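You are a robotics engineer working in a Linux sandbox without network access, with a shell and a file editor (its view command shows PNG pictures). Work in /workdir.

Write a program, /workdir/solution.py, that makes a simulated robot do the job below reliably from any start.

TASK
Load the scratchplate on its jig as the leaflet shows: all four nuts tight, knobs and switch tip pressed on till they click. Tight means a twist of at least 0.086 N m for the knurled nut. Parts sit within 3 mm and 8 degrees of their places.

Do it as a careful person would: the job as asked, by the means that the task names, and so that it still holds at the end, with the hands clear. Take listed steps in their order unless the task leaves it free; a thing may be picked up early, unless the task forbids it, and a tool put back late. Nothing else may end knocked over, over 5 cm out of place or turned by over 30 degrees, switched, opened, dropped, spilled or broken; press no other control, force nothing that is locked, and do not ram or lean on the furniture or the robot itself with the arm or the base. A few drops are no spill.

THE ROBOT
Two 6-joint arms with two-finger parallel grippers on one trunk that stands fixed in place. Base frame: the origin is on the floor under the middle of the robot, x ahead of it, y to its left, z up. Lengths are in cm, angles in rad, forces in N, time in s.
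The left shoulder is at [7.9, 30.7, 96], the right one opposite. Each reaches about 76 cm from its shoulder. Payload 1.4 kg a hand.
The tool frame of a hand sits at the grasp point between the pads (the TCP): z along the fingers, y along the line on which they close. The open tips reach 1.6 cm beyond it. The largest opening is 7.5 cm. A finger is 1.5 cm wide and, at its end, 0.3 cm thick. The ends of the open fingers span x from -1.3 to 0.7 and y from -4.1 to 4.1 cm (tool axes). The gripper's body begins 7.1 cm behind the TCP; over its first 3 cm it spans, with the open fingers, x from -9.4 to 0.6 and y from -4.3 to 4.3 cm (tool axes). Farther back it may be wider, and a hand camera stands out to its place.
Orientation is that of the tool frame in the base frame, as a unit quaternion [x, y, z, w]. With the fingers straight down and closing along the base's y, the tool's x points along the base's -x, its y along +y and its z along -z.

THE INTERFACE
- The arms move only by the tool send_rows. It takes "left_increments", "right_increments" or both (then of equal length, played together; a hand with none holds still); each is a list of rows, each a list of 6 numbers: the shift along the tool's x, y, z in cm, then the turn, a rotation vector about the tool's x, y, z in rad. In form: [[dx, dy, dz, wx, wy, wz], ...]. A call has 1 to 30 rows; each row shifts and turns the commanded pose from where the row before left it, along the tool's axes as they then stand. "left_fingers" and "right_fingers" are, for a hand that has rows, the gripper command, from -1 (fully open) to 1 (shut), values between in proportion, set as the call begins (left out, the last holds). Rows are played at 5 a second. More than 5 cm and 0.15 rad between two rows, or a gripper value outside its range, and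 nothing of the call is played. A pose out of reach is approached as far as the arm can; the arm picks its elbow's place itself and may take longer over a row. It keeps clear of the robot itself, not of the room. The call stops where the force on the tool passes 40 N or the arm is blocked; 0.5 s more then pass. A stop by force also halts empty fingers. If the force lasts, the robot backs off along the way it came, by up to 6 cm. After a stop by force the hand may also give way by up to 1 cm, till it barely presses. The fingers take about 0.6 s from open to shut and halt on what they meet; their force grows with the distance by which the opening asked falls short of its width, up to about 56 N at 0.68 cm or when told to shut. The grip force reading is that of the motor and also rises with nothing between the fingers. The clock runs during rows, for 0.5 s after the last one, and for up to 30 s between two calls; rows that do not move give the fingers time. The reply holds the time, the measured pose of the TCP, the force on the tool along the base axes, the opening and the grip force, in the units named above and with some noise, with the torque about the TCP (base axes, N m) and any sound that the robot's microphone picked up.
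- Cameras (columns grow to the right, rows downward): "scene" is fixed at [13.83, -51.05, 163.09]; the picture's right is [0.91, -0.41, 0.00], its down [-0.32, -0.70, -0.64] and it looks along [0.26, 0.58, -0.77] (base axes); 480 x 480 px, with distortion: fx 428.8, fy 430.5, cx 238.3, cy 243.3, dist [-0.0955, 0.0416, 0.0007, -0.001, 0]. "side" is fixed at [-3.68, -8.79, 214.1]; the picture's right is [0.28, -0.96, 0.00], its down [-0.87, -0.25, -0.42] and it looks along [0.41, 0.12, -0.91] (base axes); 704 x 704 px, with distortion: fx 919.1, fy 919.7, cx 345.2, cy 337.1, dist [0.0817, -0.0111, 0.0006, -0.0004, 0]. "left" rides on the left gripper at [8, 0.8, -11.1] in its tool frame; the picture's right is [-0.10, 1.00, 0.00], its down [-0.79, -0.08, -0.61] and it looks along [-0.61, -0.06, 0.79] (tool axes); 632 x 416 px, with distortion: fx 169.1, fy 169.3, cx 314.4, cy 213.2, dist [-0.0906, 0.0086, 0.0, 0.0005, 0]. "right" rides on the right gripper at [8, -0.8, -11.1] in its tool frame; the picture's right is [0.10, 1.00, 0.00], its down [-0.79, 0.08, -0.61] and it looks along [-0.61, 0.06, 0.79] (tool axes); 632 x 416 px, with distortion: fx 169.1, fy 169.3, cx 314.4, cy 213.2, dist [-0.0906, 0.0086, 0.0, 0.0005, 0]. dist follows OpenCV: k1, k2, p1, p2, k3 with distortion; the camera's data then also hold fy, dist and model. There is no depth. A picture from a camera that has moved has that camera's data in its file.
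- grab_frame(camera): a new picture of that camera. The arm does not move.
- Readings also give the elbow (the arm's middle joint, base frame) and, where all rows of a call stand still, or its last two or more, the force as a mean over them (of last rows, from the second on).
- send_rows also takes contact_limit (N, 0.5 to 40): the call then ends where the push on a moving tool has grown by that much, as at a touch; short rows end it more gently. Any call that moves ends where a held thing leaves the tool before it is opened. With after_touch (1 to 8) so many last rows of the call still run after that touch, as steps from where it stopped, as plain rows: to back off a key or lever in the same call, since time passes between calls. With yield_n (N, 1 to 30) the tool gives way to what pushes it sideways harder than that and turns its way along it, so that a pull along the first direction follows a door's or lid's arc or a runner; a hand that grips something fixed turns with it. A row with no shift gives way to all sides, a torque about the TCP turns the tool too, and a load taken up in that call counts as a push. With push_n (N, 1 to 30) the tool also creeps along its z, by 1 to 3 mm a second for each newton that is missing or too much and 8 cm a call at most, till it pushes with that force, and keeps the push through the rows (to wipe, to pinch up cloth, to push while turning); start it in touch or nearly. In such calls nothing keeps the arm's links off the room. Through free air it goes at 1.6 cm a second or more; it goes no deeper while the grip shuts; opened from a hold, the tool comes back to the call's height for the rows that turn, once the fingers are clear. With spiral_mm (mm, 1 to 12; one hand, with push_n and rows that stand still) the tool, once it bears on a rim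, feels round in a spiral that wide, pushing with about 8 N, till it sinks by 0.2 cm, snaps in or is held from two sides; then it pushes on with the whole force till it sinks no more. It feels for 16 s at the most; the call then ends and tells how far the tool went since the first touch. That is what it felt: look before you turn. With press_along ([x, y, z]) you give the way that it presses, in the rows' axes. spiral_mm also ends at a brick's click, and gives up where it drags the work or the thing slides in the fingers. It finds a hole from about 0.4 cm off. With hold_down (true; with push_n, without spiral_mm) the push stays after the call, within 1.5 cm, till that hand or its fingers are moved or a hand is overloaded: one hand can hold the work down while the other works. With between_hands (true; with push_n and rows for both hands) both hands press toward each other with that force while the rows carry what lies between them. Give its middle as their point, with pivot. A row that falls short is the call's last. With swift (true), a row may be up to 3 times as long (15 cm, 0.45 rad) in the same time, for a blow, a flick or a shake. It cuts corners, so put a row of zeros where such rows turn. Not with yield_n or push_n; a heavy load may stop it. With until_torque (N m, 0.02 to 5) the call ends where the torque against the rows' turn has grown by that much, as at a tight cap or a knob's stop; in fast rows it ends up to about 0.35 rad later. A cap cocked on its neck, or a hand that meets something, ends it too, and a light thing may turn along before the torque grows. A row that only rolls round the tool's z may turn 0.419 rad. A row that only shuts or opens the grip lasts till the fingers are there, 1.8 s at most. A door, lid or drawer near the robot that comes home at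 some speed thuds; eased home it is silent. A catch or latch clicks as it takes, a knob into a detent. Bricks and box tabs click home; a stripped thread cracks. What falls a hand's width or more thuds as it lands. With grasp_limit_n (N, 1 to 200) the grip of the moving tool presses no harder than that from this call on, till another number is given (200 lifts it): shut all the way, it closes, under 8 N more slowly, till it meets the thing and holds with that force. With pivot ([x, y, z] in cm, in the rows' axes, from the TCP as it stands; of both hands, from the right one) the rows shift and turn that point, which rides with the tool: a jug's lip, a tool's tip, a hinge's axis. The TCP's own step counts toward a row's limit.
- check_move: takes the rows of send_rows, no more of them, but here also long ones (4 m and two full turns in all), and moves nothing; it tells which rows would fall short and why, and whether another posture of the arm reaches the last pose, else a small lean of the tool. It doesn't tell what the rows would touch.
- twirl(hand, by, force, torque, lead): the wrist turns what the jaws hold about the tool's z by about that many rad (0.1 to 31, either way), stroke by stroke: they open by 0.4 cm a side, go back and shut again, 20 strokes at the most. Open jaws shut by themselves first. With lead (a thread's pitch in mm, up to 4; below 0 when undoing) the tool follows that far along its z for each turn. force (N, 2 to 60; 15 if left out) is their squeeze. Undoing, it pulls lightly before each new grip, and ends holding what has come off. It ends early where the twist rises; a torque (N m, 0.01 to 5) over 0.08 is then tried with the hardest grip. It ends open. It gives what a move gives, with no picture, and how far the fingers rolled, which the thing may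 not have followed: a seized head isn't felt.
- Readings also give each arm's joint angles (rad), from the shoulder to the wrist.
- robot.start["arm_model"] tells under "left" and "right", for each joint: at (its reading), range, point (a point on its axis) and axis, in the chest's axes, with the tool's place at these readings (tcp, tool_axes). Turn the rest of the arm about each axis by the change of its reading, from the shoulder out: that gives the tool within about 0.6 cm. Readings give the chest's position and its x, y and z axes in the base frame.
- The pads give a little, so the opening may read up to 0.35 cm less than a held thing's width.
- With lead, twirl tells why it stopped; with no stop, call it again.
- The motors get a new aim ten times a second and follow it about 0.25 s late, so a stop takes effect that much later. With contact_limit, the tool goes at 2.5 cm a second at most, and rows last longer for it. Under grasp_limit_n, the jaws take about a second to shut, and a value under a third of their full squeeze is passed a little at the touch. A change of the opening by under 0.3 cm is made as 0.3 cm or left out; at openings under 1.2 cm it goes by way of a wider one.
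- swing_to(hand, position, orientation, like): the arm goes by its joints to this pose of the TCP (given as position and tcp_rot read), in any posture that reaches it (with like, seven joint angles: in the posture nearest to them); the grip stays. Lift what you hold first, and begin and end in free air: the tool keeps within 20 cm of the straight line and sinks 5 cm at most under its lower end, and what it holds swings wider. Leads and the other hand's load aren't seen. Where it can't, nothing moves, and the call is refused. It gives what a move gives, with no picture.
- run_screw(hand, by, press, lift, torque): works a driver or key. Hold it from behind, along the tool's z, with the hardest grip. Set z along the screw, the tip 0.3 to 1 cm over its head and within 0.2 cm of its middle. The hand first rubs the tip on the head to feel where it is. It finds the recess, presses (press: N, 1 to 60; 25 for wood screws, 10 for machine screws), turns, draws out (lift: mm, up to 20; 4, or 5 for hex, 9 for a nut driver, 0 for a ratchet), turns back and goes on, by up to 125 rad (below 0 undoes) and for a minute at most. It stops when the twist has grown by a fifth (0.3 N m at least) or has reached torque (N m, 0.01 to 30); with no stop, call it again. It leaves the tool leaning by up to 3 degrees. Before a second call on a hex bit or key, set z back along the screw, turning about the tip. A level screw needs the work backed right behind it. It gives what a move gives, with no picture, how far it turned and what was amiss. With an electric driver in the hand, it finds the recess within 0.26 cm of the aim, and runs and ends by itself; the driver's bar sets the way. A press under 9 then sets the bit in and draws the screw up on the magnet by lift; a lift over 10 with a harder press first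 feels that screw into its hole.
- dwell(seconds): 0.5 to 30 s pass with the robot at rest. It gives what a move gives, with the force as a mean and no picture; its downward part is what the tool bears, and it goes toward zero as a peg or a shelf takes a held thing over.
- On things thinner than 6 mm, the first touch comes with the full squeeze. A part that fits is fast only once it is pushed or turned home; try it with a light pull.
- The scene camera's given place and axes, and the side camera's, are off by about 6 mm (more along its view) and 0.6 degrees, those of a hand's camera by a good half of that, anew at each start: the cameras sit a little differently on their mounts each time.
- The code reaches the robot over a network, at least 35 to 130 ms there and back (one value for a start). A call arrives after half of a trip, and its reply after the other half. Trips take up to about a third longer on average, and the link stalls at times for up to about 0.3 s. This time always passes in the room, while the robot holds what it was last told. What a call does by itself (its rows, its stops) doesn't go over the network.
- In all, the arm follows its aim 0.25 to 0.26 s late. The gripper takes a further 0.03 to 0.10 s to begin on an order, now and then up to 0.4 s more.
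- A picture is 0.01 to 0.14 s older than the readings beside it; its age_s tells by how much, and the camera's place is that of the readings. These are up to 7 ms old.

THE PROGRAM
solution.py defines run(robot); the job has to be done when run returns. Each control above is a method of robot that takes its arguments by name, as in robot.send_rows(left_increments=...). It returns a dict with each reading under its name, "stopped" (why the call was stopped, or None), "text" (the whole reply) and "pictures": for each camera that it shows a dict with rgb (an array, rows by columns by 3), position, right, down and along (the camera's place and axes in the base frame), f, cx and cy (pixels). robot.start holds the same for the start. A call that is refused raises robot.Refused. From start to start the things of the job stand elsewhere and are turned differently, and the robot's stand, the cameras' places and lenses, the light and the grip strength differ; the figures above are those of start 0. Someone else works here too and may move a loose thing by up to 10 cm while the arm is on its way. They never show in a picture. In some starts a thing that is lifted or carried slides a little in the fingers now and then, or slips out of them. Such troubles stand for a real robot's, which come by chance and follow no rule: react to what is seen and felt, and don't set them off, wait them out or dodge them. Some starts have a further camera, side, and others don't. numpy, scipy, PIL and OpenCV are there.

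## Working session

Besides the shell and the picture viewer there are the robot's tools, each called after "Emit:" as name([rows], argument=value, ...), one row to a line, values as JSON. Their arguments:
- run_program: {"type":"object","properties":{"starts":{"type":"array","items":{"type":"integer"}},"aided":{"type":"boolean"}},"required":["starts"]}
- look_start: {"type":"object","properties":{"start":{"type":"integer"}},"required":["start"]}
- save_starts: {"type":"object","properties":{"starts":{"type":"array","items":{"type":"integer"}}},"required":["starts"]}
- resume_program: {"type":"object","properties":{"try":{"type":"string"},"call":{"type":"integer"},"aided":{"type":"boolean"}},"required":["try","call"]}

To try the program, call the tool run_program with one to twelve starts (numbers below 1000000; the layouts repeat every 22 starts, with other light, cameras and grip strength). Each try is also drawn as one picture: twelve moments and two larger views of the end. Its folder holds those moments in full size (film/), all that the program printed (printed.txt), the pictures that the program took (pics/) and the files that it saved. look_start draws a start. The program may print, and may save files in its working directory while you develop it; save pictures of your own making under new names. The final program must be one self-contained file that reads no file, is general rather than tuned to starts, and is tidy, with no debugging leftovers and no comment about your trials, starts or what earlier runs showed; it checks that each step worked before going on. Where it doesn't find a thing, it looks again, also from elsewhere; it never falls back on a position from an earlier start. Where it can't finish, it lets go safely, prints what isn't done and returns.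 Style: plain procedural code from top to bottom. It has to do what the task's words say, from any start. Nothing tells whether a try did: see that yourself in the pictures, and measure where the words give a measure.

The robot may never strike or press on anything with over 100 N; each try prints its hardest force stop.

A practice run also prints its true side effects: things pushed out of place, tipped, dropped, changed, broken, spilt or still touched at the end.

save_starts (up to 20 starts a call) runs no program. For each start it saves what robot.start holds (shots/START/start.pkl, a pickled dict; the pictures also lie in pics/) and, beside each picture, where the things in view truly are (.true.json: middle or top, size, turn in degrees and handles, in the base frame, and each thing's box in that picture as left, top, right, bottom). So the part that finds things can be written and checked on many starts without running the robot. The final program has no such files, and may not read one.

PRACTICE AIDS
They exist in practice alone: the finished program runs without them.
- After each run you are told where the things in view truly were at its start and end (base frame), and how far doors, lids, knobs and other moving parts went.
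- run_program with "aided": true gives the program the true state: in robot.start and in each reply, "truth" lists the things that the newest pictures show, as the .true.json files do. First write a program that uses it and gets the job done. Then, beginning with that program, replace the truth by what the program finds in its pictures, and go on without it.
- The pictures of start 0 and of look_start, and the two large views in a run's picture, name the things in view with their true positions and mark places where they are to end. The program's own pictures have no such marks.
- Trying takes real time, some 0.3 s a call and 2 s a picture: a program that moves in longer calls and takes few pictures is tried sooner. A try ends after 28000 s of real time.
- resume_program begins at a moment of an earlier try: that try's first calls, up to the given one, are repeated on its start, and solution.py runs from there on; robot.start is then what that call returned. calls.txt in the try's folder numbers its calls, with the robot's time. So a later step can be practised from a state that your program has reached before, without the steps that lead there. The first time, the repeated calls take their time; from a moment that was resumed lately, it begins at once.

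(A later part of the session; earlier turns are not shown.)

```bash
cd /workdir && cat src/c_parts.py
```

```text
# ------------------------------------------------------------------- parts

def prism(outline, bottom, top, sharp=False):
    """An upright convex solid: its bounding planes and points along its edges."""
    rim = edge_points(outline, 0.0, 0.3)
    sides = np.roll(outline, -1, 0) - outline
    normals = np.c_[sides[:, 1], -sides[:, 0]] / np.linalg.norm(sides, axis=1, keepdims=True)
    planes = np.vstack([np.c_[normals, np.zeros(len(normals)), -(normals * outline).sum(1)],
                        [[0, 0, 1, -top], [0, 0, -1, bottom]]])
    return dict(outline=outline, bottom=bottom, top=top, rim=rim, planes=planes, sharp=sharp)


def stadium(length, width):
    return oblong(length, width, width / 2, count=6)


def rod(diameter, bottom, top):
    return prism(disc(diameter, count=max(12, int(diameter * 11))), bottom, top)


def box(length, width, bottom, top, middle=(0, 0)):
    return prism(oblong(length, width, 0, middle), bottom, top, True)


SHAPES = {
    "pickup": [prism(stadium(8.36, 2.42), 0, 0.17), prism(stadium(6.47, 1.26), 0.17, 1.75),
               prism(stadium(6.6, 1.39), 1.75, 1.9)],
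    "cap": [prism(stadium(6.98, 1.84), 0, 1.82)],
    "switch": [box(1.53, 1.76, 0, 2.53), rod(0.87, 2.53, 3.32), rod(0.38, 3.32, 4.93)],
    "pot": [rod(2.38, 0, 1.37), box(0.9, 1.58, 0, 1.16, (-1.44, 0)), rod(0.86, 1.37, 2.29), rod(0.59, 2.29, 3.68),
            *(box(0.38, 0.26, 0.3, 1.17, (-1.71, y)) for y in (-0.5, 0, 0.5))],
    "jack": [box(2.35, 1.85, 0, 2.18), rod(0.91, 2.18, 3.07)],
    "nut": [rod(1.52, 0, 0.38), rod(0.98, 0.37, 0.38)],
    "knob": [rod(1.9, 0, 1.49)],
    "tip": [rod(0.84, 0, 1.55)],
    "strip": [box(19.3, 2.8, 0, 0.3)],
    "peg": [rod(1.2, 0, 2.0)],
}


PLATE_OUTLINE = np.array([
    (6.95, 11.4), (6.4, 11.52), (5.7, 11.45), (5.25, 11.22), (4.45, 10.6), (2.95, 10.2), (1.75, 10.13), (-1.2, 10.13),
    (-2.3, 10.28), (-3.65, 10.68), (-4.5, 11.22), (-5.5, 12.12), (-6.2, 12.48), (-6.7, 12.56), (-7.35, 12.44),
    (-7.76, 12.2), (-8.03, 11.8), (-8.13, 11.2), (-7.72, 8.9), (-7.52, 6.5), (-7.52, -5.05), (-7.33, -7.0),
    (-6.9, -8.85), (-6.55, -9.9), (-5.85, -10.9), (-4.95, -11.58), (-4.0, -11.92), (-3.3, -11.98), (-2.2, -11.82),
    (-1.63, -11.52), (-1.2, -10.9), (-0.48, -8.45), (0.08, -7.24), (0.55, -6.9), (1.45, -6.58), (2.05, -6.48),
    (7.0, -6.37), (7.5, -6.18), (7.88, -5.77), (8.13, -4.5), (8.12, -0.7), (7.78, 9.45), (7.6, 10.75), (7.35, 11.12)])
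PLATE_HOLES = [stadium(7.1, 1.92) + slot for slot in SLOTS] + [disc(1.0, stud, 12) for stud in STUDS]
PLATE_THICKNESS = 0.2
SHAPES["plate"] = np.vstack([edge_points(PLATE_OUTLINE, PLATE_THICKNESS * 0.75, 0.6)]
                            + [edge_points(hole, PLATE_THICKNESS * 0.75, 0.35, -1) for hole in PLATE_HOLES])


PLATE_BODIES = [prism(piece[ConvexHull(piece).vertices], 0, PLATE_THICKNESS)
                for piece in (PLATE_OUTLINE[PLATE_OUTLINE[:, 1] > -7.3], PLATE_OUTLINE[19:33])]
JIG_BODY = prism(JIG_OUTLINE, 0, JIG_TOP)


def moved_planes(planes, pose):
    return planes @ inv(pose)


def hull_planes(points):
    return np.unique(ConvexHull(points).equations.round(5), axis=0)


def behind(points, eye, planes, margin=0.03):
    """Which points a convex solid hides from the eye."""
    start, end = points @ planes[:, :3].T + planes[:, 3] + margin, planes[:, :3] @ eye + planes[:, 3] + margin
    share = start / np.where(abs(start - end) < 1e-9, 1e-9, start - end)
    enter = np.where(start > 0, np.where(end > 0, 2, share), 0).max(1)
    leave = np.where((start <= 0) & (end > 0), share, 1).min(1)
    return enter < leave


def seen_edges(shape, eye):
    """Points, tangents and outward normals of a shape's edges that show from an eye, in its frame."""
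    rows = []
    for solid in shape:
        rim = solid["rim"]
        facing = ((eye - rim[:, 0]) * rim[:, 2]).sum(1) > 0
        for height, way in ((solid["top"], 1), (solid["bottom"], -1)):
            edge = rim[facing | (way * (eye[2] - height) > 0)].copy()
            edge[:, 0, 2] = height
            rows.append(edge)
        front = solid["planes"][:-2] @ np.append(eye, 1) > 0
        count = max(1, int((solid["top"] - solid["bottom"]) / 0.25))
        heights = solid["bottom"] + (np.arange(count) + 1) / (count + 1) * (solid["top"] - solid["bottom"])
        for k in np.flatnonzero((front != np.roll(front, 1)) | (front & solid["sharp"])):
            outward = solid["planes"][k, :3] + solid["planes"][:-2][k - 1, :3]
            rows.append([[[*solid["outline"][k], z], [0, 0, 1], outward] for z in heights])
    rows = np.vstack(rows)
    for solid in shape if len(shape) > 1 else ():
        rows = rows[~behind(rows[:, 0], eye, solid["planes"])]
    return rows


def hand_solids(view):
    """The hand's own solids in a view, as planes in the bench frame."""
    tool = view["pose"] @ inv(view["mount"])
    blocks = [on_finger(block, side, view["opening"]) for block in FINGER_BLOCKS for side in (1, -1)]
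    return [moved_planes(hull_planes(block), tool) for block in blocks + BODY_BLOCKS]


def shown_edges(view, shape, pose, others=()):
    """Edges of a shape at a bench pose that neither the hand nor other solids hide in a view."""
    eye = view["pose"][:3, 3]
    rows = shape if isinstance(shape, np.ndarray) else seen_edges(shape, apply(inv(pose), eye))
    points = apply(pose, rows[:, 0])
    if "solids" not in view:
        view["solids"] = hand_solids(view)
    keep = in_frame(view, pixels(view, points)) & (apply(inv(view["pose"]), points)[:, 2] > 1)
    for planes in view["solids"]:
        keep &= ~behind(points, eye, planes, -0.1)
    for planes in others:
        keep &= ~behind(points, eye, planes)
    return rows[keep]


def contrast(view):
    """The picture with its dark tones spread, and the local direction of its edges."""
    if "tones" not in view:
        view["tones"] = 110 * np.log(view["soft"] + 25)
        across, down = (cv2.Sobel(view["tones"], -1, *order) / 8 for order in ((1, 0), (0, 1)))
        grain = np.dstack([(across ** 2 - down ** 2).mean(2), 2 * (across * down).mean(2), (across ** 2 + down ** 2).mean(2)])
        grain = cv2.GaussianBlur(grain, (0, 0), 0.6)
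        view["grain"] = grain[..., :2] / (grain[..., 2:] + 16)
    return view["tones"], view["grain"]


def spots_at(view, poses, points):
    """Pixels of a thing's points for each of its poses."""
    into = inv(view["pose"]) @ poses
    return project(view, np.einsum("kij,nj->kni", into[:, :3, :3], points) + into[:, None, :3, 3])


def edge_agreement(view, spots, normals):
    """From -1 to 1 for each spot: how well an edge of the picture runs across the normal there."""
    grain = sample(contrast(view)[1], spots, cv2.INTER_LINEAR)
    return grain[..., 0] * (normals[:, 0] ** 2 - normals[:, 1] ** 2) + grain[..., 1] * 2 * normals[:, 0] * normals[:, 1]


def edge_scores(views, shape, poses, others=()):
    """How well the edges in the views fit each of many poses, all near the middle one."""
    middle, total, count = poses[len(poses) // 2], np.zeros(len(poses)), 0
    for view in views:
        rows = shown_edges(view, shape, middle, others)
        if len(rows) > 5:
            normals = edge_normals(view, inv(view["pose"]) @ middle, *rows.transpose(1, 0, 2))[1]
            total += edge_agreement(view, spots_at(view, poses, rows[:, 0]), normals).sum(1)
            count += len(rows)
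    return total / (count + 10)


def grain_round(view, poses, points):
    """The direction of the picture's edges at and round a thing's points, for each of its poses."""
    around = 1.2 * np.array([(0, 0), (1, 0), (-1, 0), (0, 1), (0, -1)])
    return sample(contrast(view)[1], spots_at(view, poses, points)[:, :, None] + around, cv2.INTER_LINEAR)


def search_pose(views, shape, poses, others=()):
    scores = edge_scores(views, shape, poses, others)
    return poses[np.argmax(scores)], float(scores.max())


def nearest_edges(view, spots, normals, span):
    """The strongest change of colour along each normal: how far off it is, and its strength."""
    steps = np.arange(-span - 1, span + 1.01, 0.5)
    along = normals[:, ::-1] * [1, -1]
    line = spots[:, None] + steps[None, :, None] * normals[:, None]
    profile = sum(sample(contrast(view)[0], line + k * along[:, None]) for k in (-0.7, 0.7)) / 2
    change, steps = profile[:, 2:] - profile[:, :-2], steps[1:-1]
    strength = np.sqrt((change ** 2).mean(2))
    peaks = (strength[:, 1:-1] >= strength[:, :-2]) & (strength[:, 1:-1] >= strength[:, 2:])
    best = 1 + np.argmax(peaks * np.minimum(strength[:, 1:-1], 25) * np.exp(-(steps[1:-1] / span) ** 2), 1)
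    before, peak, after = (strength[np.arange(len(best)), best + k] for k in (-1, 0, 1))
    offset = steps[best] + 0.5 * np.clip(0.5 * (before - after) / np.minimum(before - 2 * peak + after, -1e-6), -1, 1)
    rise = change[np.arange(len(best)), best].mean(1)
    return offset + PART_BLEED * np.tanh(rise / 20), np.where(peaks.any(1), peak, 0)


PART_BLEED = 0.33


def fit_pose(views, shape, pose, spread, others=(), frame=None, spans=(2.5, 2, 1.5, 1.5)):
    """Refine a shape's pose by its edges. spread: how far it may be off, along and about the frame's axes."""
    frame = pose if frame is None else frame
    spread, offset = np.maximum(spread, 1e-4), np.zeros(6)

    def placed(six):
        return frame @ to_pose(six) @ inv(frame) @ pose

    for span in spans:
        found = []
        for view in views:
            rows = shown_edges(view, shape, placed(offset), others)
            if len(rows) > 5:
                spots, normals = edge_normals(view, inv(view["pose"]) @ placed(offset), *rows.transpose(1, 0, 2))
                away, strength = nearest_edges(view, spots, normals, span)
                found.append((view, rows[:, 0], spots + away[:, None] * normals, normals, strength))
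        if not found:
            return pose, 0.0
        trust = np.concatenate([np.clip((strength - 2.5) / 8, 0, 1) for *_, strength in found])

        def misses(six):
            return np.concatenate([((pixels(view, apply(placed(six), points)) - seen) * normals).sum(1)
                                   for view, points, seen, normals, _ in found])

        for _ in range(2):
            miss, slope = jacobian(misses, offset)
            weight = 2 * trust / (1 + (miss / (span / 3.5)) ** 2)
            offset = offset - np.linalg.solve(slope.T @ (weight[:, None] * slope) + np.diag(spread ** -2),
                                              slope.T @ (weight * miss) + offset / spread ** 2)
    return placed(offset), float((trust * (abs(miss) < 0.6)).sum() / (len(miss) + 5))


# ------------------------------------------------------------ finding them

def tints(view):
    """Lightness, redness and blueness of each pixel, as logarithms, against the green bench top."""
    if "tints" not in view:
        logs = np.log(view["soft"] + 6)
        values = np.dstack([logs.mean(2), logs[..., 0] - logs[..., 1], logs[..., 2] - logs[..., 1]])
        green = values[(view["hidden"] == 0) & (values[..., 1] + values[..., 2] < -0.2) & (values[..., 1] < -0.02)]
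        view["tints"] = values - (np.median(green, 0) if len(green) > 500 else np.array([4.6, -0.15, -0.23])).astype(np.float32)
    return view["tints"]


COLOURS = {
    "green": ((0.0, 0.0, 0.0), (0.6, 0.06, 0.06)),
    "cream": ((0.65, 0.24, 0.02), (0.25, 0.06, 0.07)),
    "black": ((-0.9, 0.22, 0.12), (0.5, 0.07, 0.10)),
    "steel": ((0.3, 0.22, 0.08), (0.45, 0.06, 0.09)),
    "brass": ((-0.1, 0.43, -0.55), (0.5, 0.10, 0.25)),
    "shell": ((-0.4, 0.85, -0.28), (0.5, 0.22, 0.25)),
    "coil": ((-1.0, 0.72, -0.55), (0.5, 0.25, 0.35)),
    "copper": ((-0.5, 0.85, -0.54), (0.5, 0.14, 0.2)),
    "wood": ((0.25, 0.40, -0.25), (0.45, 0.06, 0.09)),
    "amber": ((0.0, 0.66, -0.75), (0.5, 0.14, 0.3)),
}


def likeness(values, colours):
    """From 0 to 1: how much tints look like the nearest of some colours."""
    return np.max([np.exp(-0.3 * (((values - mean) / spread) ** 2).sum(-1))
                   for mean, spread in np.float32([COLOURS[name] for name in colours.split()])], 0)


# What shows of each kind: colours, height, filled outline, holes in it, weight.
PATCHES = {
    "plate": [("shell", 1.4, PLATE_OUTLINE, PLATE_HOLES, 1.0)],
    "cap": [("cream", 1.8, stadium(7.0, 1.8), [], 1.0)],
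    "pickup": [("black coil", 0.3, stadium(8.3, 2.3), [], 0.9), ("steel", 1.9, stadium(6.0, 0.6), [], 0.6)],
    "jack": [("black", 1.9, oblong(2.35, 1.85), [], 0.8), ("steel", 2.8, disc(0.9), [], 0.6)],
    "pot": [("steel", 1.3, disc(2.3), [], 0.8), ("brass", 3.1, disc(0.6), [], 0.5),
            ("brass coil", 1.1, oblong(0.7, 1.5, 0, (-1.55, 0)), [], 0.5)],
    "knob": [("black", 1.3, disc(1.9), [], 1.3)],
    "strip": [("wood brass", 0.3, oblong(19.3, 2.8), [], 1.3)],
    "nut": [("brass", 1.75, disc(1.5), [disc(0.8)], 1.3)],
    "switch": [("steel", 2.55, oblong(1.55, 1.75), [], 0.9), ("steel", 3.2, disc(0.8), [], 0.5)],
    "tip": [("amber", 0.4, oblong(1.5, 0.7), [], 1.3)],
}
COUNTS = {"plate": 1, "cap": 3, "pickup": 3, "jack": 1, "pot": 2, "knob": 2, "strip": 1, "nut": 4, "switch": 1, "tip": 1}
PERIODS = {"plate": 2 * np.pi, "pot": 2 * np.pi, "tip": 2 * np.pi, "knob": 0.0, "nut": 0.0}
ROUND = ("knob", "nut", "tip")
REST_HEIGHTS = {"plate": 1.2, "nut": 1.32, "tip": 0.42}
CELL = 0.2
BENCH_REGION = (-27.5, 16, -52, 20)
LYING = turn(1, np.pi / 2) @ shift(0, 0, -0.78)


def resting(kind, x, y, yaw):
    """Pose of a loose part as it lies about on the bench."""
    return flat(x, y, yaw, REST_HEIGHTS.get(kind, 0.0)) @ (LYING if kind == "tip" else np.eye(4))


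def colour_layer(views, colours, height, xs, ys):
    """For a level grid: how much its points look like some colours, in the mean over the views."""
    grid = np.stack([*np.meshgrid(xs, ys, indexing="ij"), np.full((len(xs), len(ys)), height)], -1).astype(np.float32)
    total, weights = 0.0, 2e-5
    for view in views:
        points = apply(inv(view["pose"]), grid)
        spots = project(view, points)
        distance = np.linalg.norm(points, axis=-1)
        valid = (points[..., 2] > 1) & in_frame(view, spots, 2) & (sample(view["hidden"], spots, cv2.INTER_NEAREST) == 0)
        weight = valid * (view["pose"][2, 3] - height) / distance ** 3
        total, weights = total + weight * sample(likeness(tints(view), colours), spots, cv2.INTER_LINEAR), weights + weight
    return (total / weights).astype(np.float32)


def stencil(outline, holes, yaw):
    """Weights that sum the inside of an outline and subtract a band round it."""
    half = int(np.linalg.norm(outline, axis=1).max() / CELL) + 5
    fine = np.zeros((8 * half + 4,) * 2, np.uint8)
    for shape, value in [(outline, 255)] + [(hole, 0) for hole in holes]:
        spots = (shape @ turn(2, yaw)[:2, :2].T / CELL + half) * 4 + 1.5
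        cv2.fillPoly(fine, [np.round(spots[:, ::-1] * 16).astype(np.int32)], value, shift=4)
    band = cv2.dilate(fine, cv2.getStructuringElement(cv2.MORPH_ELLIPSE, (29, 29))) - cv2.dilate(fine, np.ones((5, 5)))
    inside, band = (cv2.resize(mask.astype(np.float32), None, fx=0.25, fy=0.25, interpolation=cv2.INTER_AREA)
< truncated lines 302-368 >
...dden"], spot, cv2.INTER_NEAREST)[0]
        return clear * view["pose"][2, 3] / norm(point) ** 3
    return [view for view in sorted(views, key=worth, reverse=True)[:count] if worth(view) > 0]


def nudges(pose, reach_by, count, yaws=(0.0,)):
    """Poses on a level grid round one, turned about the upright; the given one is in the middle."""
    steps = np.linspace(-reach_by, reach_by, count)
    x, y, yaw = (grid.ravel() for grid in np.meshgrid(steps, steps, yaws, indexing="ij"))
    return flat(pose[0, 3] + x, pose[1, 3] + y, yaw) @ shift(-pose[0, 3], -pose[1, 3]) @ pose


def colour_match(views, kind, pose):
    """From 0 to 1: how well the views show a kind's colours at a pose."""
    if kind in COATS and pose[2, 2] < 0.8:
        return float(coat_scores(views, kind, pose[None])[0])
    base = pose @ inv(resting(kind, 0, 0, 0))
    matches, weights = [], []
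    for colours, height, outline, holes, weight in PATCHES[kind]:
        middle = outline.mean(0)
        inner = middle + (edge_points(outline, height, 0.4)[:, 0, :2] - middle) * (0.85 if holes else 0.6)
        points = apply(base, np.c_[inner, np.full(len(inner), height)])
        values = []
        for view in views:
            spots = pixels(view, points)
            clear = in_frame(view, spots) & (sample(view["hidden"], spots, cv2.INTER_NEAREST) == 0)
            values += list(likeness(sample(tints(view), spots, cv2.INTER_LINEAR), colours)[clear])
        matches.append(np.mean(values) if values else 0.0)
        weights.append(weight)
    return float(np.average(matches, weights=weights))


LEVEL = np.array([0.2, 0.2, 0.0, 0.0, 0.0, 0.06])


def amber_blot(view, point):
    """The tip's blot near a point: the eye, the ray to its middle, and its long axis. None if there is none."""
    eye = view["pose"][:3, 3]
    across = np.linalg.svd((point - eye)[None])[2][1:]
    grid = np.stack(np.meshgrid(*[np.arange(-2.6, 2.6, 0.05)] * 2), -1)
    _, redness, blueness = np.moveaxis(sample(tints(view), pixels(view, point + grid @ across), cv2.INTER_LINEAR), -1, 0)
    amber = cv2.morphologyEx(((redness > 0.36) & (blueness < -0.42)).astype(np.uint8), cv2.MORPH_CLOSE, round_kernel(0.3))
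    outlines = cv2.findContours(amber, cv2.RETR_EXTERNAL, cv2.CHAIN_APPROX_SIMPLE)[0]
    filled = [cv2.fillConvexPoly(np.zeros_like(amber), cv2.convexHull(outline), 1) for outline in outlines]
    blots = [grid[mask > 0] for mask in filled if 150 < mask.sum() < 1050]
    if not blots:
        return None
    blot = min(blots, key=lambda blot: norm(blot.mean(0)))
    ray, (spreads, axes) = point + blot.mean(0) @ across - eye, np.linalg.eigh(np.cov(blot.T))
    return eye, ray / norm(ray), axes[:, 1] @ across * (1 - spreads[0] / spreads[1])


def fit_tip(views, pose):
    """The tip's pose near a guess, standing or lying, and how far its blots are from that in the worst view."""
    middle = apply(pose, (0, 0, 0.78))
    blots = [amber_blot(view, middle) for view in views]
    if any(blot is None for blot in blots):
        return pose, np.inf
    eyes, rays, axes = (np.array(column) for column in zip(*blots))
    across, normals = np.eye(3) - rays[:, :, None] * rays[:, None], np.cross(rays, axes)
    way = np.linalg.eigh(normals[:, :2].T @ normals[:, :2])[1][:, 0]
    way = way * np.copysign(1, way @ pose[:2, 2])
    fits = []
    for height, stance in ((0.78, turn(1, np.pi * (pose[2, 2] < -0.8)) @ shift(0, 0, -0.78)), (0.42, LYING)):
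        z = support(middle) + height
        x, y = np.linalg.solve(across.sum(0)[:2, :2], np.einsum("nij,nj->i", across, eyes - [0, 0, z])[:2])
        found = flat(x, y, np.arctan2(way[1], way[0]), z) @ stance
        misses = np.linalg.norm(np.einsum("nij,nj->ni", across, eyes - [x, y, z]), axis=1)
        fits.append((found, float(np.hypot(misses, 0.7 * normals @ found[:3, 2]).max())))
    return min(fits, key=lambda fit: fit[1])


def hollowness(view, middle, axis, length, diameter):
    """How much the end of a round part toward the camera looks like a dark hole in a lighter ring.

    Also which end that is: 1 is the one that the axis points to."""
    ray = view["pose"][:3, 3] - middle
    end, across, on_face = np.sign(ray @ axis), np.linalg.svd(ray[None])[2][1:], np.linalg.svd(axis[None])[2][1:]
    centres = middle + end * axis * length / 2 + HOLE_GRID[6:-6, 6:-6].reshape(-1, 1, 2) @ across
    red = view["rgb"][..., 0].astype(np.float32)
    face = sample(red, pixels(view, centres + np.vstack([(0, 0), disc(0.72 * diameter, count=10)]) @ on_face))
    side = sample(red, pixels(view, middle + disc(0.3, count=6) @ across)).mean()
    return float((np.sort(face[:, 1:], 1)[:, :2].mean(1) - face[:, 0]).max() / side), end


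# The colours of each kind's solids, and how it may lie when it has fallen: its tilt and its turn about its own axis.
COATS = {"pickup": ("black", "coil copper", "black"), "cap": ("cream",), "switch": ("steel",) * 3,
         "pot": ("steel", "coil amber", "steel", "brass amber"), "jack": ("black", "steel"), "knob": ("black",), "nut": ("brass",)}
SIDEWAYS = [(np.pi / 2, 0), (np.pi / 2, np.pi / 2)]
FALLEN = {"pickup": [(1.85, 0), (np.pi, 0)], "cap": [(np.pi / 2, 0)], "switch": SIDEWAYS, "jack": SIDEWAYS,
          "pot": [(tilt, spin) for tilt in (np.pi / 2, 1.94) for spin in (0.23, np.pi - 0.23)], "knob": [(np.pi / 2, 0)], "nut": []}

# The holes that tell a kind's two ends apart: their places along its x, their width, and the end that they are in.
HOLES = {"cap": (np.linspace(-2.6, 2.6, 6), 0.5, 1), "knob": ((0.0,), 0.6, -1)}


def coat_scores(views, kind, poses, others=()):
    """From 0 to 1: how well the colours in the views fit each of many poses, all near the middle one."""
    middle, total, count = poses[len(poses) // 2], np.zeros(len(poses)), 0
    hiding = list(others) + solids([dict(kind=kind, pose=middle)])
    for solid, colours in zip(SHAPES[kind], COATS[kind]):
        rim, low, high = solid["rim"][::2, 0], solid["bottom"], solid["top"]
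        inner = rim.mean(0) + 0.6 * (rim - rim.mean(0))
        points = np.vstack([inner + [0, 0, z] for z in (low, high)]
                           + [rim + [0, 0, z] for z in np.linspace(low, high, int((high - low) / 0.4) + 2)[1:-1]])
        for view in views:
            shown = shown_edges(view, points[:, None], middle, hiding)[:, 0]
            if len(shown):
                if colours not in view:
                    view[colours] = likeness(tints(view), colours)
                total += sample(view[colours], spots_at(view, poses, shown), cv2.INTER_LINEAR).sum(1)
                count += len(shown)
    return total / (count + 5)


def centre_of(kind, pose):
    points = points_of(kind, np.eye(4))
    return apply(pose, (points.min(0) + points.max(0)) / 2)


def right_way_up(views, kind, pose):
    """A cap or a knob fits its edges either way up: the pose that has its holes where the views show them."""
    places, width, holed_end = HOLES[kind]
    length, axis, seen = SHAPES[kind][0]["top"], pose[:3, 2], {}
    for view in views:
        ray = view["pose"][:3, 3] - centre_of(kind, pose)
        if abs(ray @ axis) > 0.45 * norm(ray):
            hollows = [hollowness(view, apply(pose, (x, 0, length / 2)), axis, length, 2.3 * width) for x in places]
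            hollow, end = np.median(hollows, 0)
            seen[end] = min(seen.get(end, np.inf), hollow)
    wrong = holed_end * sum(end * (hollow - 0.3) for end, hollow in seen.items()) < 0
    return pose @ shift(0, 0, length) @ turn(0, np.pi) if wrong else pose


def clash(kind, pose, others):
    """The share of a part at a pose that would lie inside other solids."""
    centre = centre_of(kind, pose)
    points = centre + 0.7 * (points_of(kind, pose) - centre)
    inside = [(points @ planes[:, :3].T + planes[:, 3]).max(1) < 0 for planes in others]
    return float(np.any(inside, 0).mean())


def fit_stance(views, kind, point, others, bias):
    """The best of all the ways in which a kind can rest near a point: how well edges and colours fit, and its pose.

    bias is what it counts for to be upright."""
    def best(poses):
        scores = edge_scores(views, SHAPES[kind], poses, others) + coat_scores(views, kind, poses, others)
        return float(scores.max()) - clash(kind, poses[np.argmax(scores)], others), poses[np.argmax(scores)]

    def refined(pose):
        pose = best(nudges(pose, 0.24, 7, np.linspace(-0.16, 0.16, 9)))[1]
        level, tipped = (best(fit_pose(views, SHAPES[kind], pose, spread, others, shift(centre_of(kind, pose)), spans)[0][None])
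                         for spread, spans in ((LEVEL, (2, 1.5)), (np.array([0.3, 0.3, 0.3, 0.2, 0.2, 0.1]), (4, 3, 2, 1.5))))
        floating = points_of(kind, tipped[1])[:, 2].min() > support(point) + 0.5
        return tipped if tipped[0] > level[0] + 0.12 and not floating else level

    def rank(fit):
        return fit[0] + bias * (fit[1][2, 2] > 0.8)

    fits = []
    for tilt, spin in [(0, 0)] + FALLEN[kind]:
        stance = turn(0, tilt) @ turn(2, spin) @ shift(-centre_of(kind, np.eye(4)))
        period = 2 * np.pi if np.sin(tilt) > 0.1 else PERIODS.get(kind, np.pi)
        fits += [best(nudges(flat(*point[:2], yaw) @ grounded(kind, stance, support(point)), 1.2, 13))
                 for yaw in np.arange(0, max(period - 0.01, 0.01), np.pi / 10)]
    return max((refined(pose) for _, pose in sorted(fits, key=rank)[-6:]), key=rank)


def blots(views, kind, near, count):
    """The points where something new with a kind's colours lies on the bench or the jig; those near a point come first."""
    xs, ys = np.arange(*BENCH_REGION[:2], CELL), np.arange(*BENCH_REGION[2:], CELL)
    grid = np.stack(np.meshgrid(xs, ys, indexing="ij"), -1)
    index, tops = cells(grid), level_tops()
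    plate = (paint(of_kind("plate")) > paint([]))[index]
    known = cv2.dilate(paint(state["parts"]) - tops, round_kernel(0.3))[index] > 0
    was_free = (cv2.dilate(np.float32(state["bare"]), round_kernel(1.2)) + tops)[index] > 0
    own, plain, shell = (colour_layer(views, colours, tops[index] + 0.6, xs, ys)
                         for colours in (" ".join(COATS[kind]), "green wood", "shell"))
    layer = own * (1 - np.where(plate, shell, plain)) ** 2 * (was_free & ~known)
    size = np.ptp(points_of(kind, np.eye(4)), axis=0).max() ** 0.5 / CELL
    scores = cv2.GaussianBlur(layer, (0, 0), 0.35 * size) - cv2.GaussianBlur(layer, (0, 0), 1.2 * size)
    scores = scores / (1 + ((grid - near[:2]) ** 2).sum(-1) / 200)
    points = []
    for _ in range(count):
        i, j = np.unravel_index(np.argmax(scores), scores.shape)
        points.append(np.array([xs[i], ys[j], tops[index][i, j] + 0.8]))
        scores[max(0, i - 8):i + 9, max(0, j - 8):j + 9] = -9
    return points


def pin_down(views, kind, pose, reach_by=0.4, others=(), any_yaw=False):
    """Best pose of a resting part near a guess, and how well its edges and its colours fit."""
    period = PERIODS.get(kind, np.pi) if abs(pose[2, 2]) > 0.8 else 2 * np.pi
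    yaws = np.linspace(-0.12, 0.12, 7) * (0.4 if kind in ("plate", "strip") else 1) if period else (0.0,)
    about = shift(pose[:3, 3])
    fits = []
    for yaw in np.arange(0, period - 0.01, np.pi if kind == "tip" else np.pi / 12) if any_yaw and period else (0.0,):
        guess = about @ turn(2, yaw) @ inv(about) @ pose
        found, edges = search_pose(views, SHAPES[kind], nudges(guess, reach_by, 2 * int(reach_by / 0.1) + 1, yaws), others)
        fits.append((edges + 0.6 * colour_match(views, kind, found), edges, found))
    _, edges, found = max(fits, key=lambda fit: fit[0])
    if kind == "pot":
        fits = [search_pose(views, SHAPES[kind], nudges(found @ turn(2, yaw), 0.12, 5), others)
                for yaw in np.linspace(-0.28, 0.28, 15)]
        found, edges = max(fits, key=lambda fit: fit[1] - 0.25 * (not any_yaw) * abs(yaw_of(inv(pose) @ fit[0])))
    found, _ = fit_pose(views, SHAPES[kind], found, LEVEL * [1, 1, 1, 1, 1, period > 0], others, shift(found[:3, 3]))
    return found, edges, colour_match(views, kind, found)


def fit_plate(views, pose, pivot):
    """The plate's pose near a guess, from which it may have slid and tipped about a frame, and how well its edges fit."""
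    shape, others = SHAPES["plate"], solids([part for part in state["parts"] if part["kind"] != "plate"])

    def refined(guess):
        for spans in ((4, 3), (2, 1.5, 1.5)):
            guess, fit = fit_pose(views, shape, guess, np.array([0.3, 0.3, 0.4, 0.05, 0.05, 0.03]), others, None, spans)
        return guess, fit

    best = refined(pose)
    if best[1] < 0.55:
        x, y, z = (grid.ravel() for grid in np.meshgrid(np.linspace(-1.4, 1.4, 15), (-0.2, 0, 0.2), np.linspace(-1.4, 1.4, 15)))
        guesses = [search_pose(views, shape, pivot @ shift(x, y, z) @ turn(1, pitch) @ turn(0, roll) @ inv(pivot) @ pose, others)
                   for pitch in np.linspace(-0.54, 0.54, 37) for roll in ((-0.05, 0, 0.05) if abs(pitch) < 0.25 else (0,))]
        fits = [refined(guess) for guess, _ in sorted(guesses, key=lambda guess: -guess[1])[:6]]
        best = max(fits + [best], key=lambda fit: fit[1])
    return best


def overlap(kind, pose, part):
    """Whether a kind at a pose would stand where another part is."""
    points = apply(inv(part["pose"]) @ pose, [corners(solid).mean(0) for solid in bodies(kind)])
    return any((points @ solid["planes"][:-2, :3].T + solid["planes"][:-2, 3]).max(1).min() < 0.3
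               for solid in bodies(part["kind"]))


def along_strip(views, strip):
    """The places on the strip whose edges look most like a nut."""
    found = []
    for x in np.arange(-9.0, 9.1, 0.6):
        guess = resting("nut", *apply(strip["pose"], [x, 0, 0])[:2], 0.0)
        pose, edges = search_pose(nearest_views(views, guess, 5), SHAPES["nut"], nudges(guess, 0.3, 7))
        found.append((edges, pose[0, 3], pose[1, 3], 0.0))
    return sorted(found, reverse=True)


def identify(views, kind, known, region):
    """Likely loose parts of a kind that are not among the known ones, with their scores, the best first."""
    strips = [part for part in known if part["kind"] == "strip"]
    if kind == "nut":
        guesses = sum((along_strip(views, strip) for strip in strips), [])
        known = [part for part in known if part["kind"] != "strip"]
    else:
        guesses = candidates(views, kind, region, COUNTS[kind] + 5)
    found = []
    for score, x, y, yaw in guesses:
        pose = resting(kind, x, y, yaw)
        if score > 0.15 and not any(overlap(kind, pose, part) for part in known + [one for _, one in found]):
            near = nearest_views(views, pose, 5)
            pose, edges, match = pin_down(near, kind, pose, 0.4, [JIG_BODY["planes"]], kind in ("pot", "jack", "switch", "tip"))
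            found.append((score + edges + match, dict(kind=kind, pose=pose, placed=False, views=[], marks=(score, edges, match))))
    return sorted(found, key=lambda one: -one[0])
```

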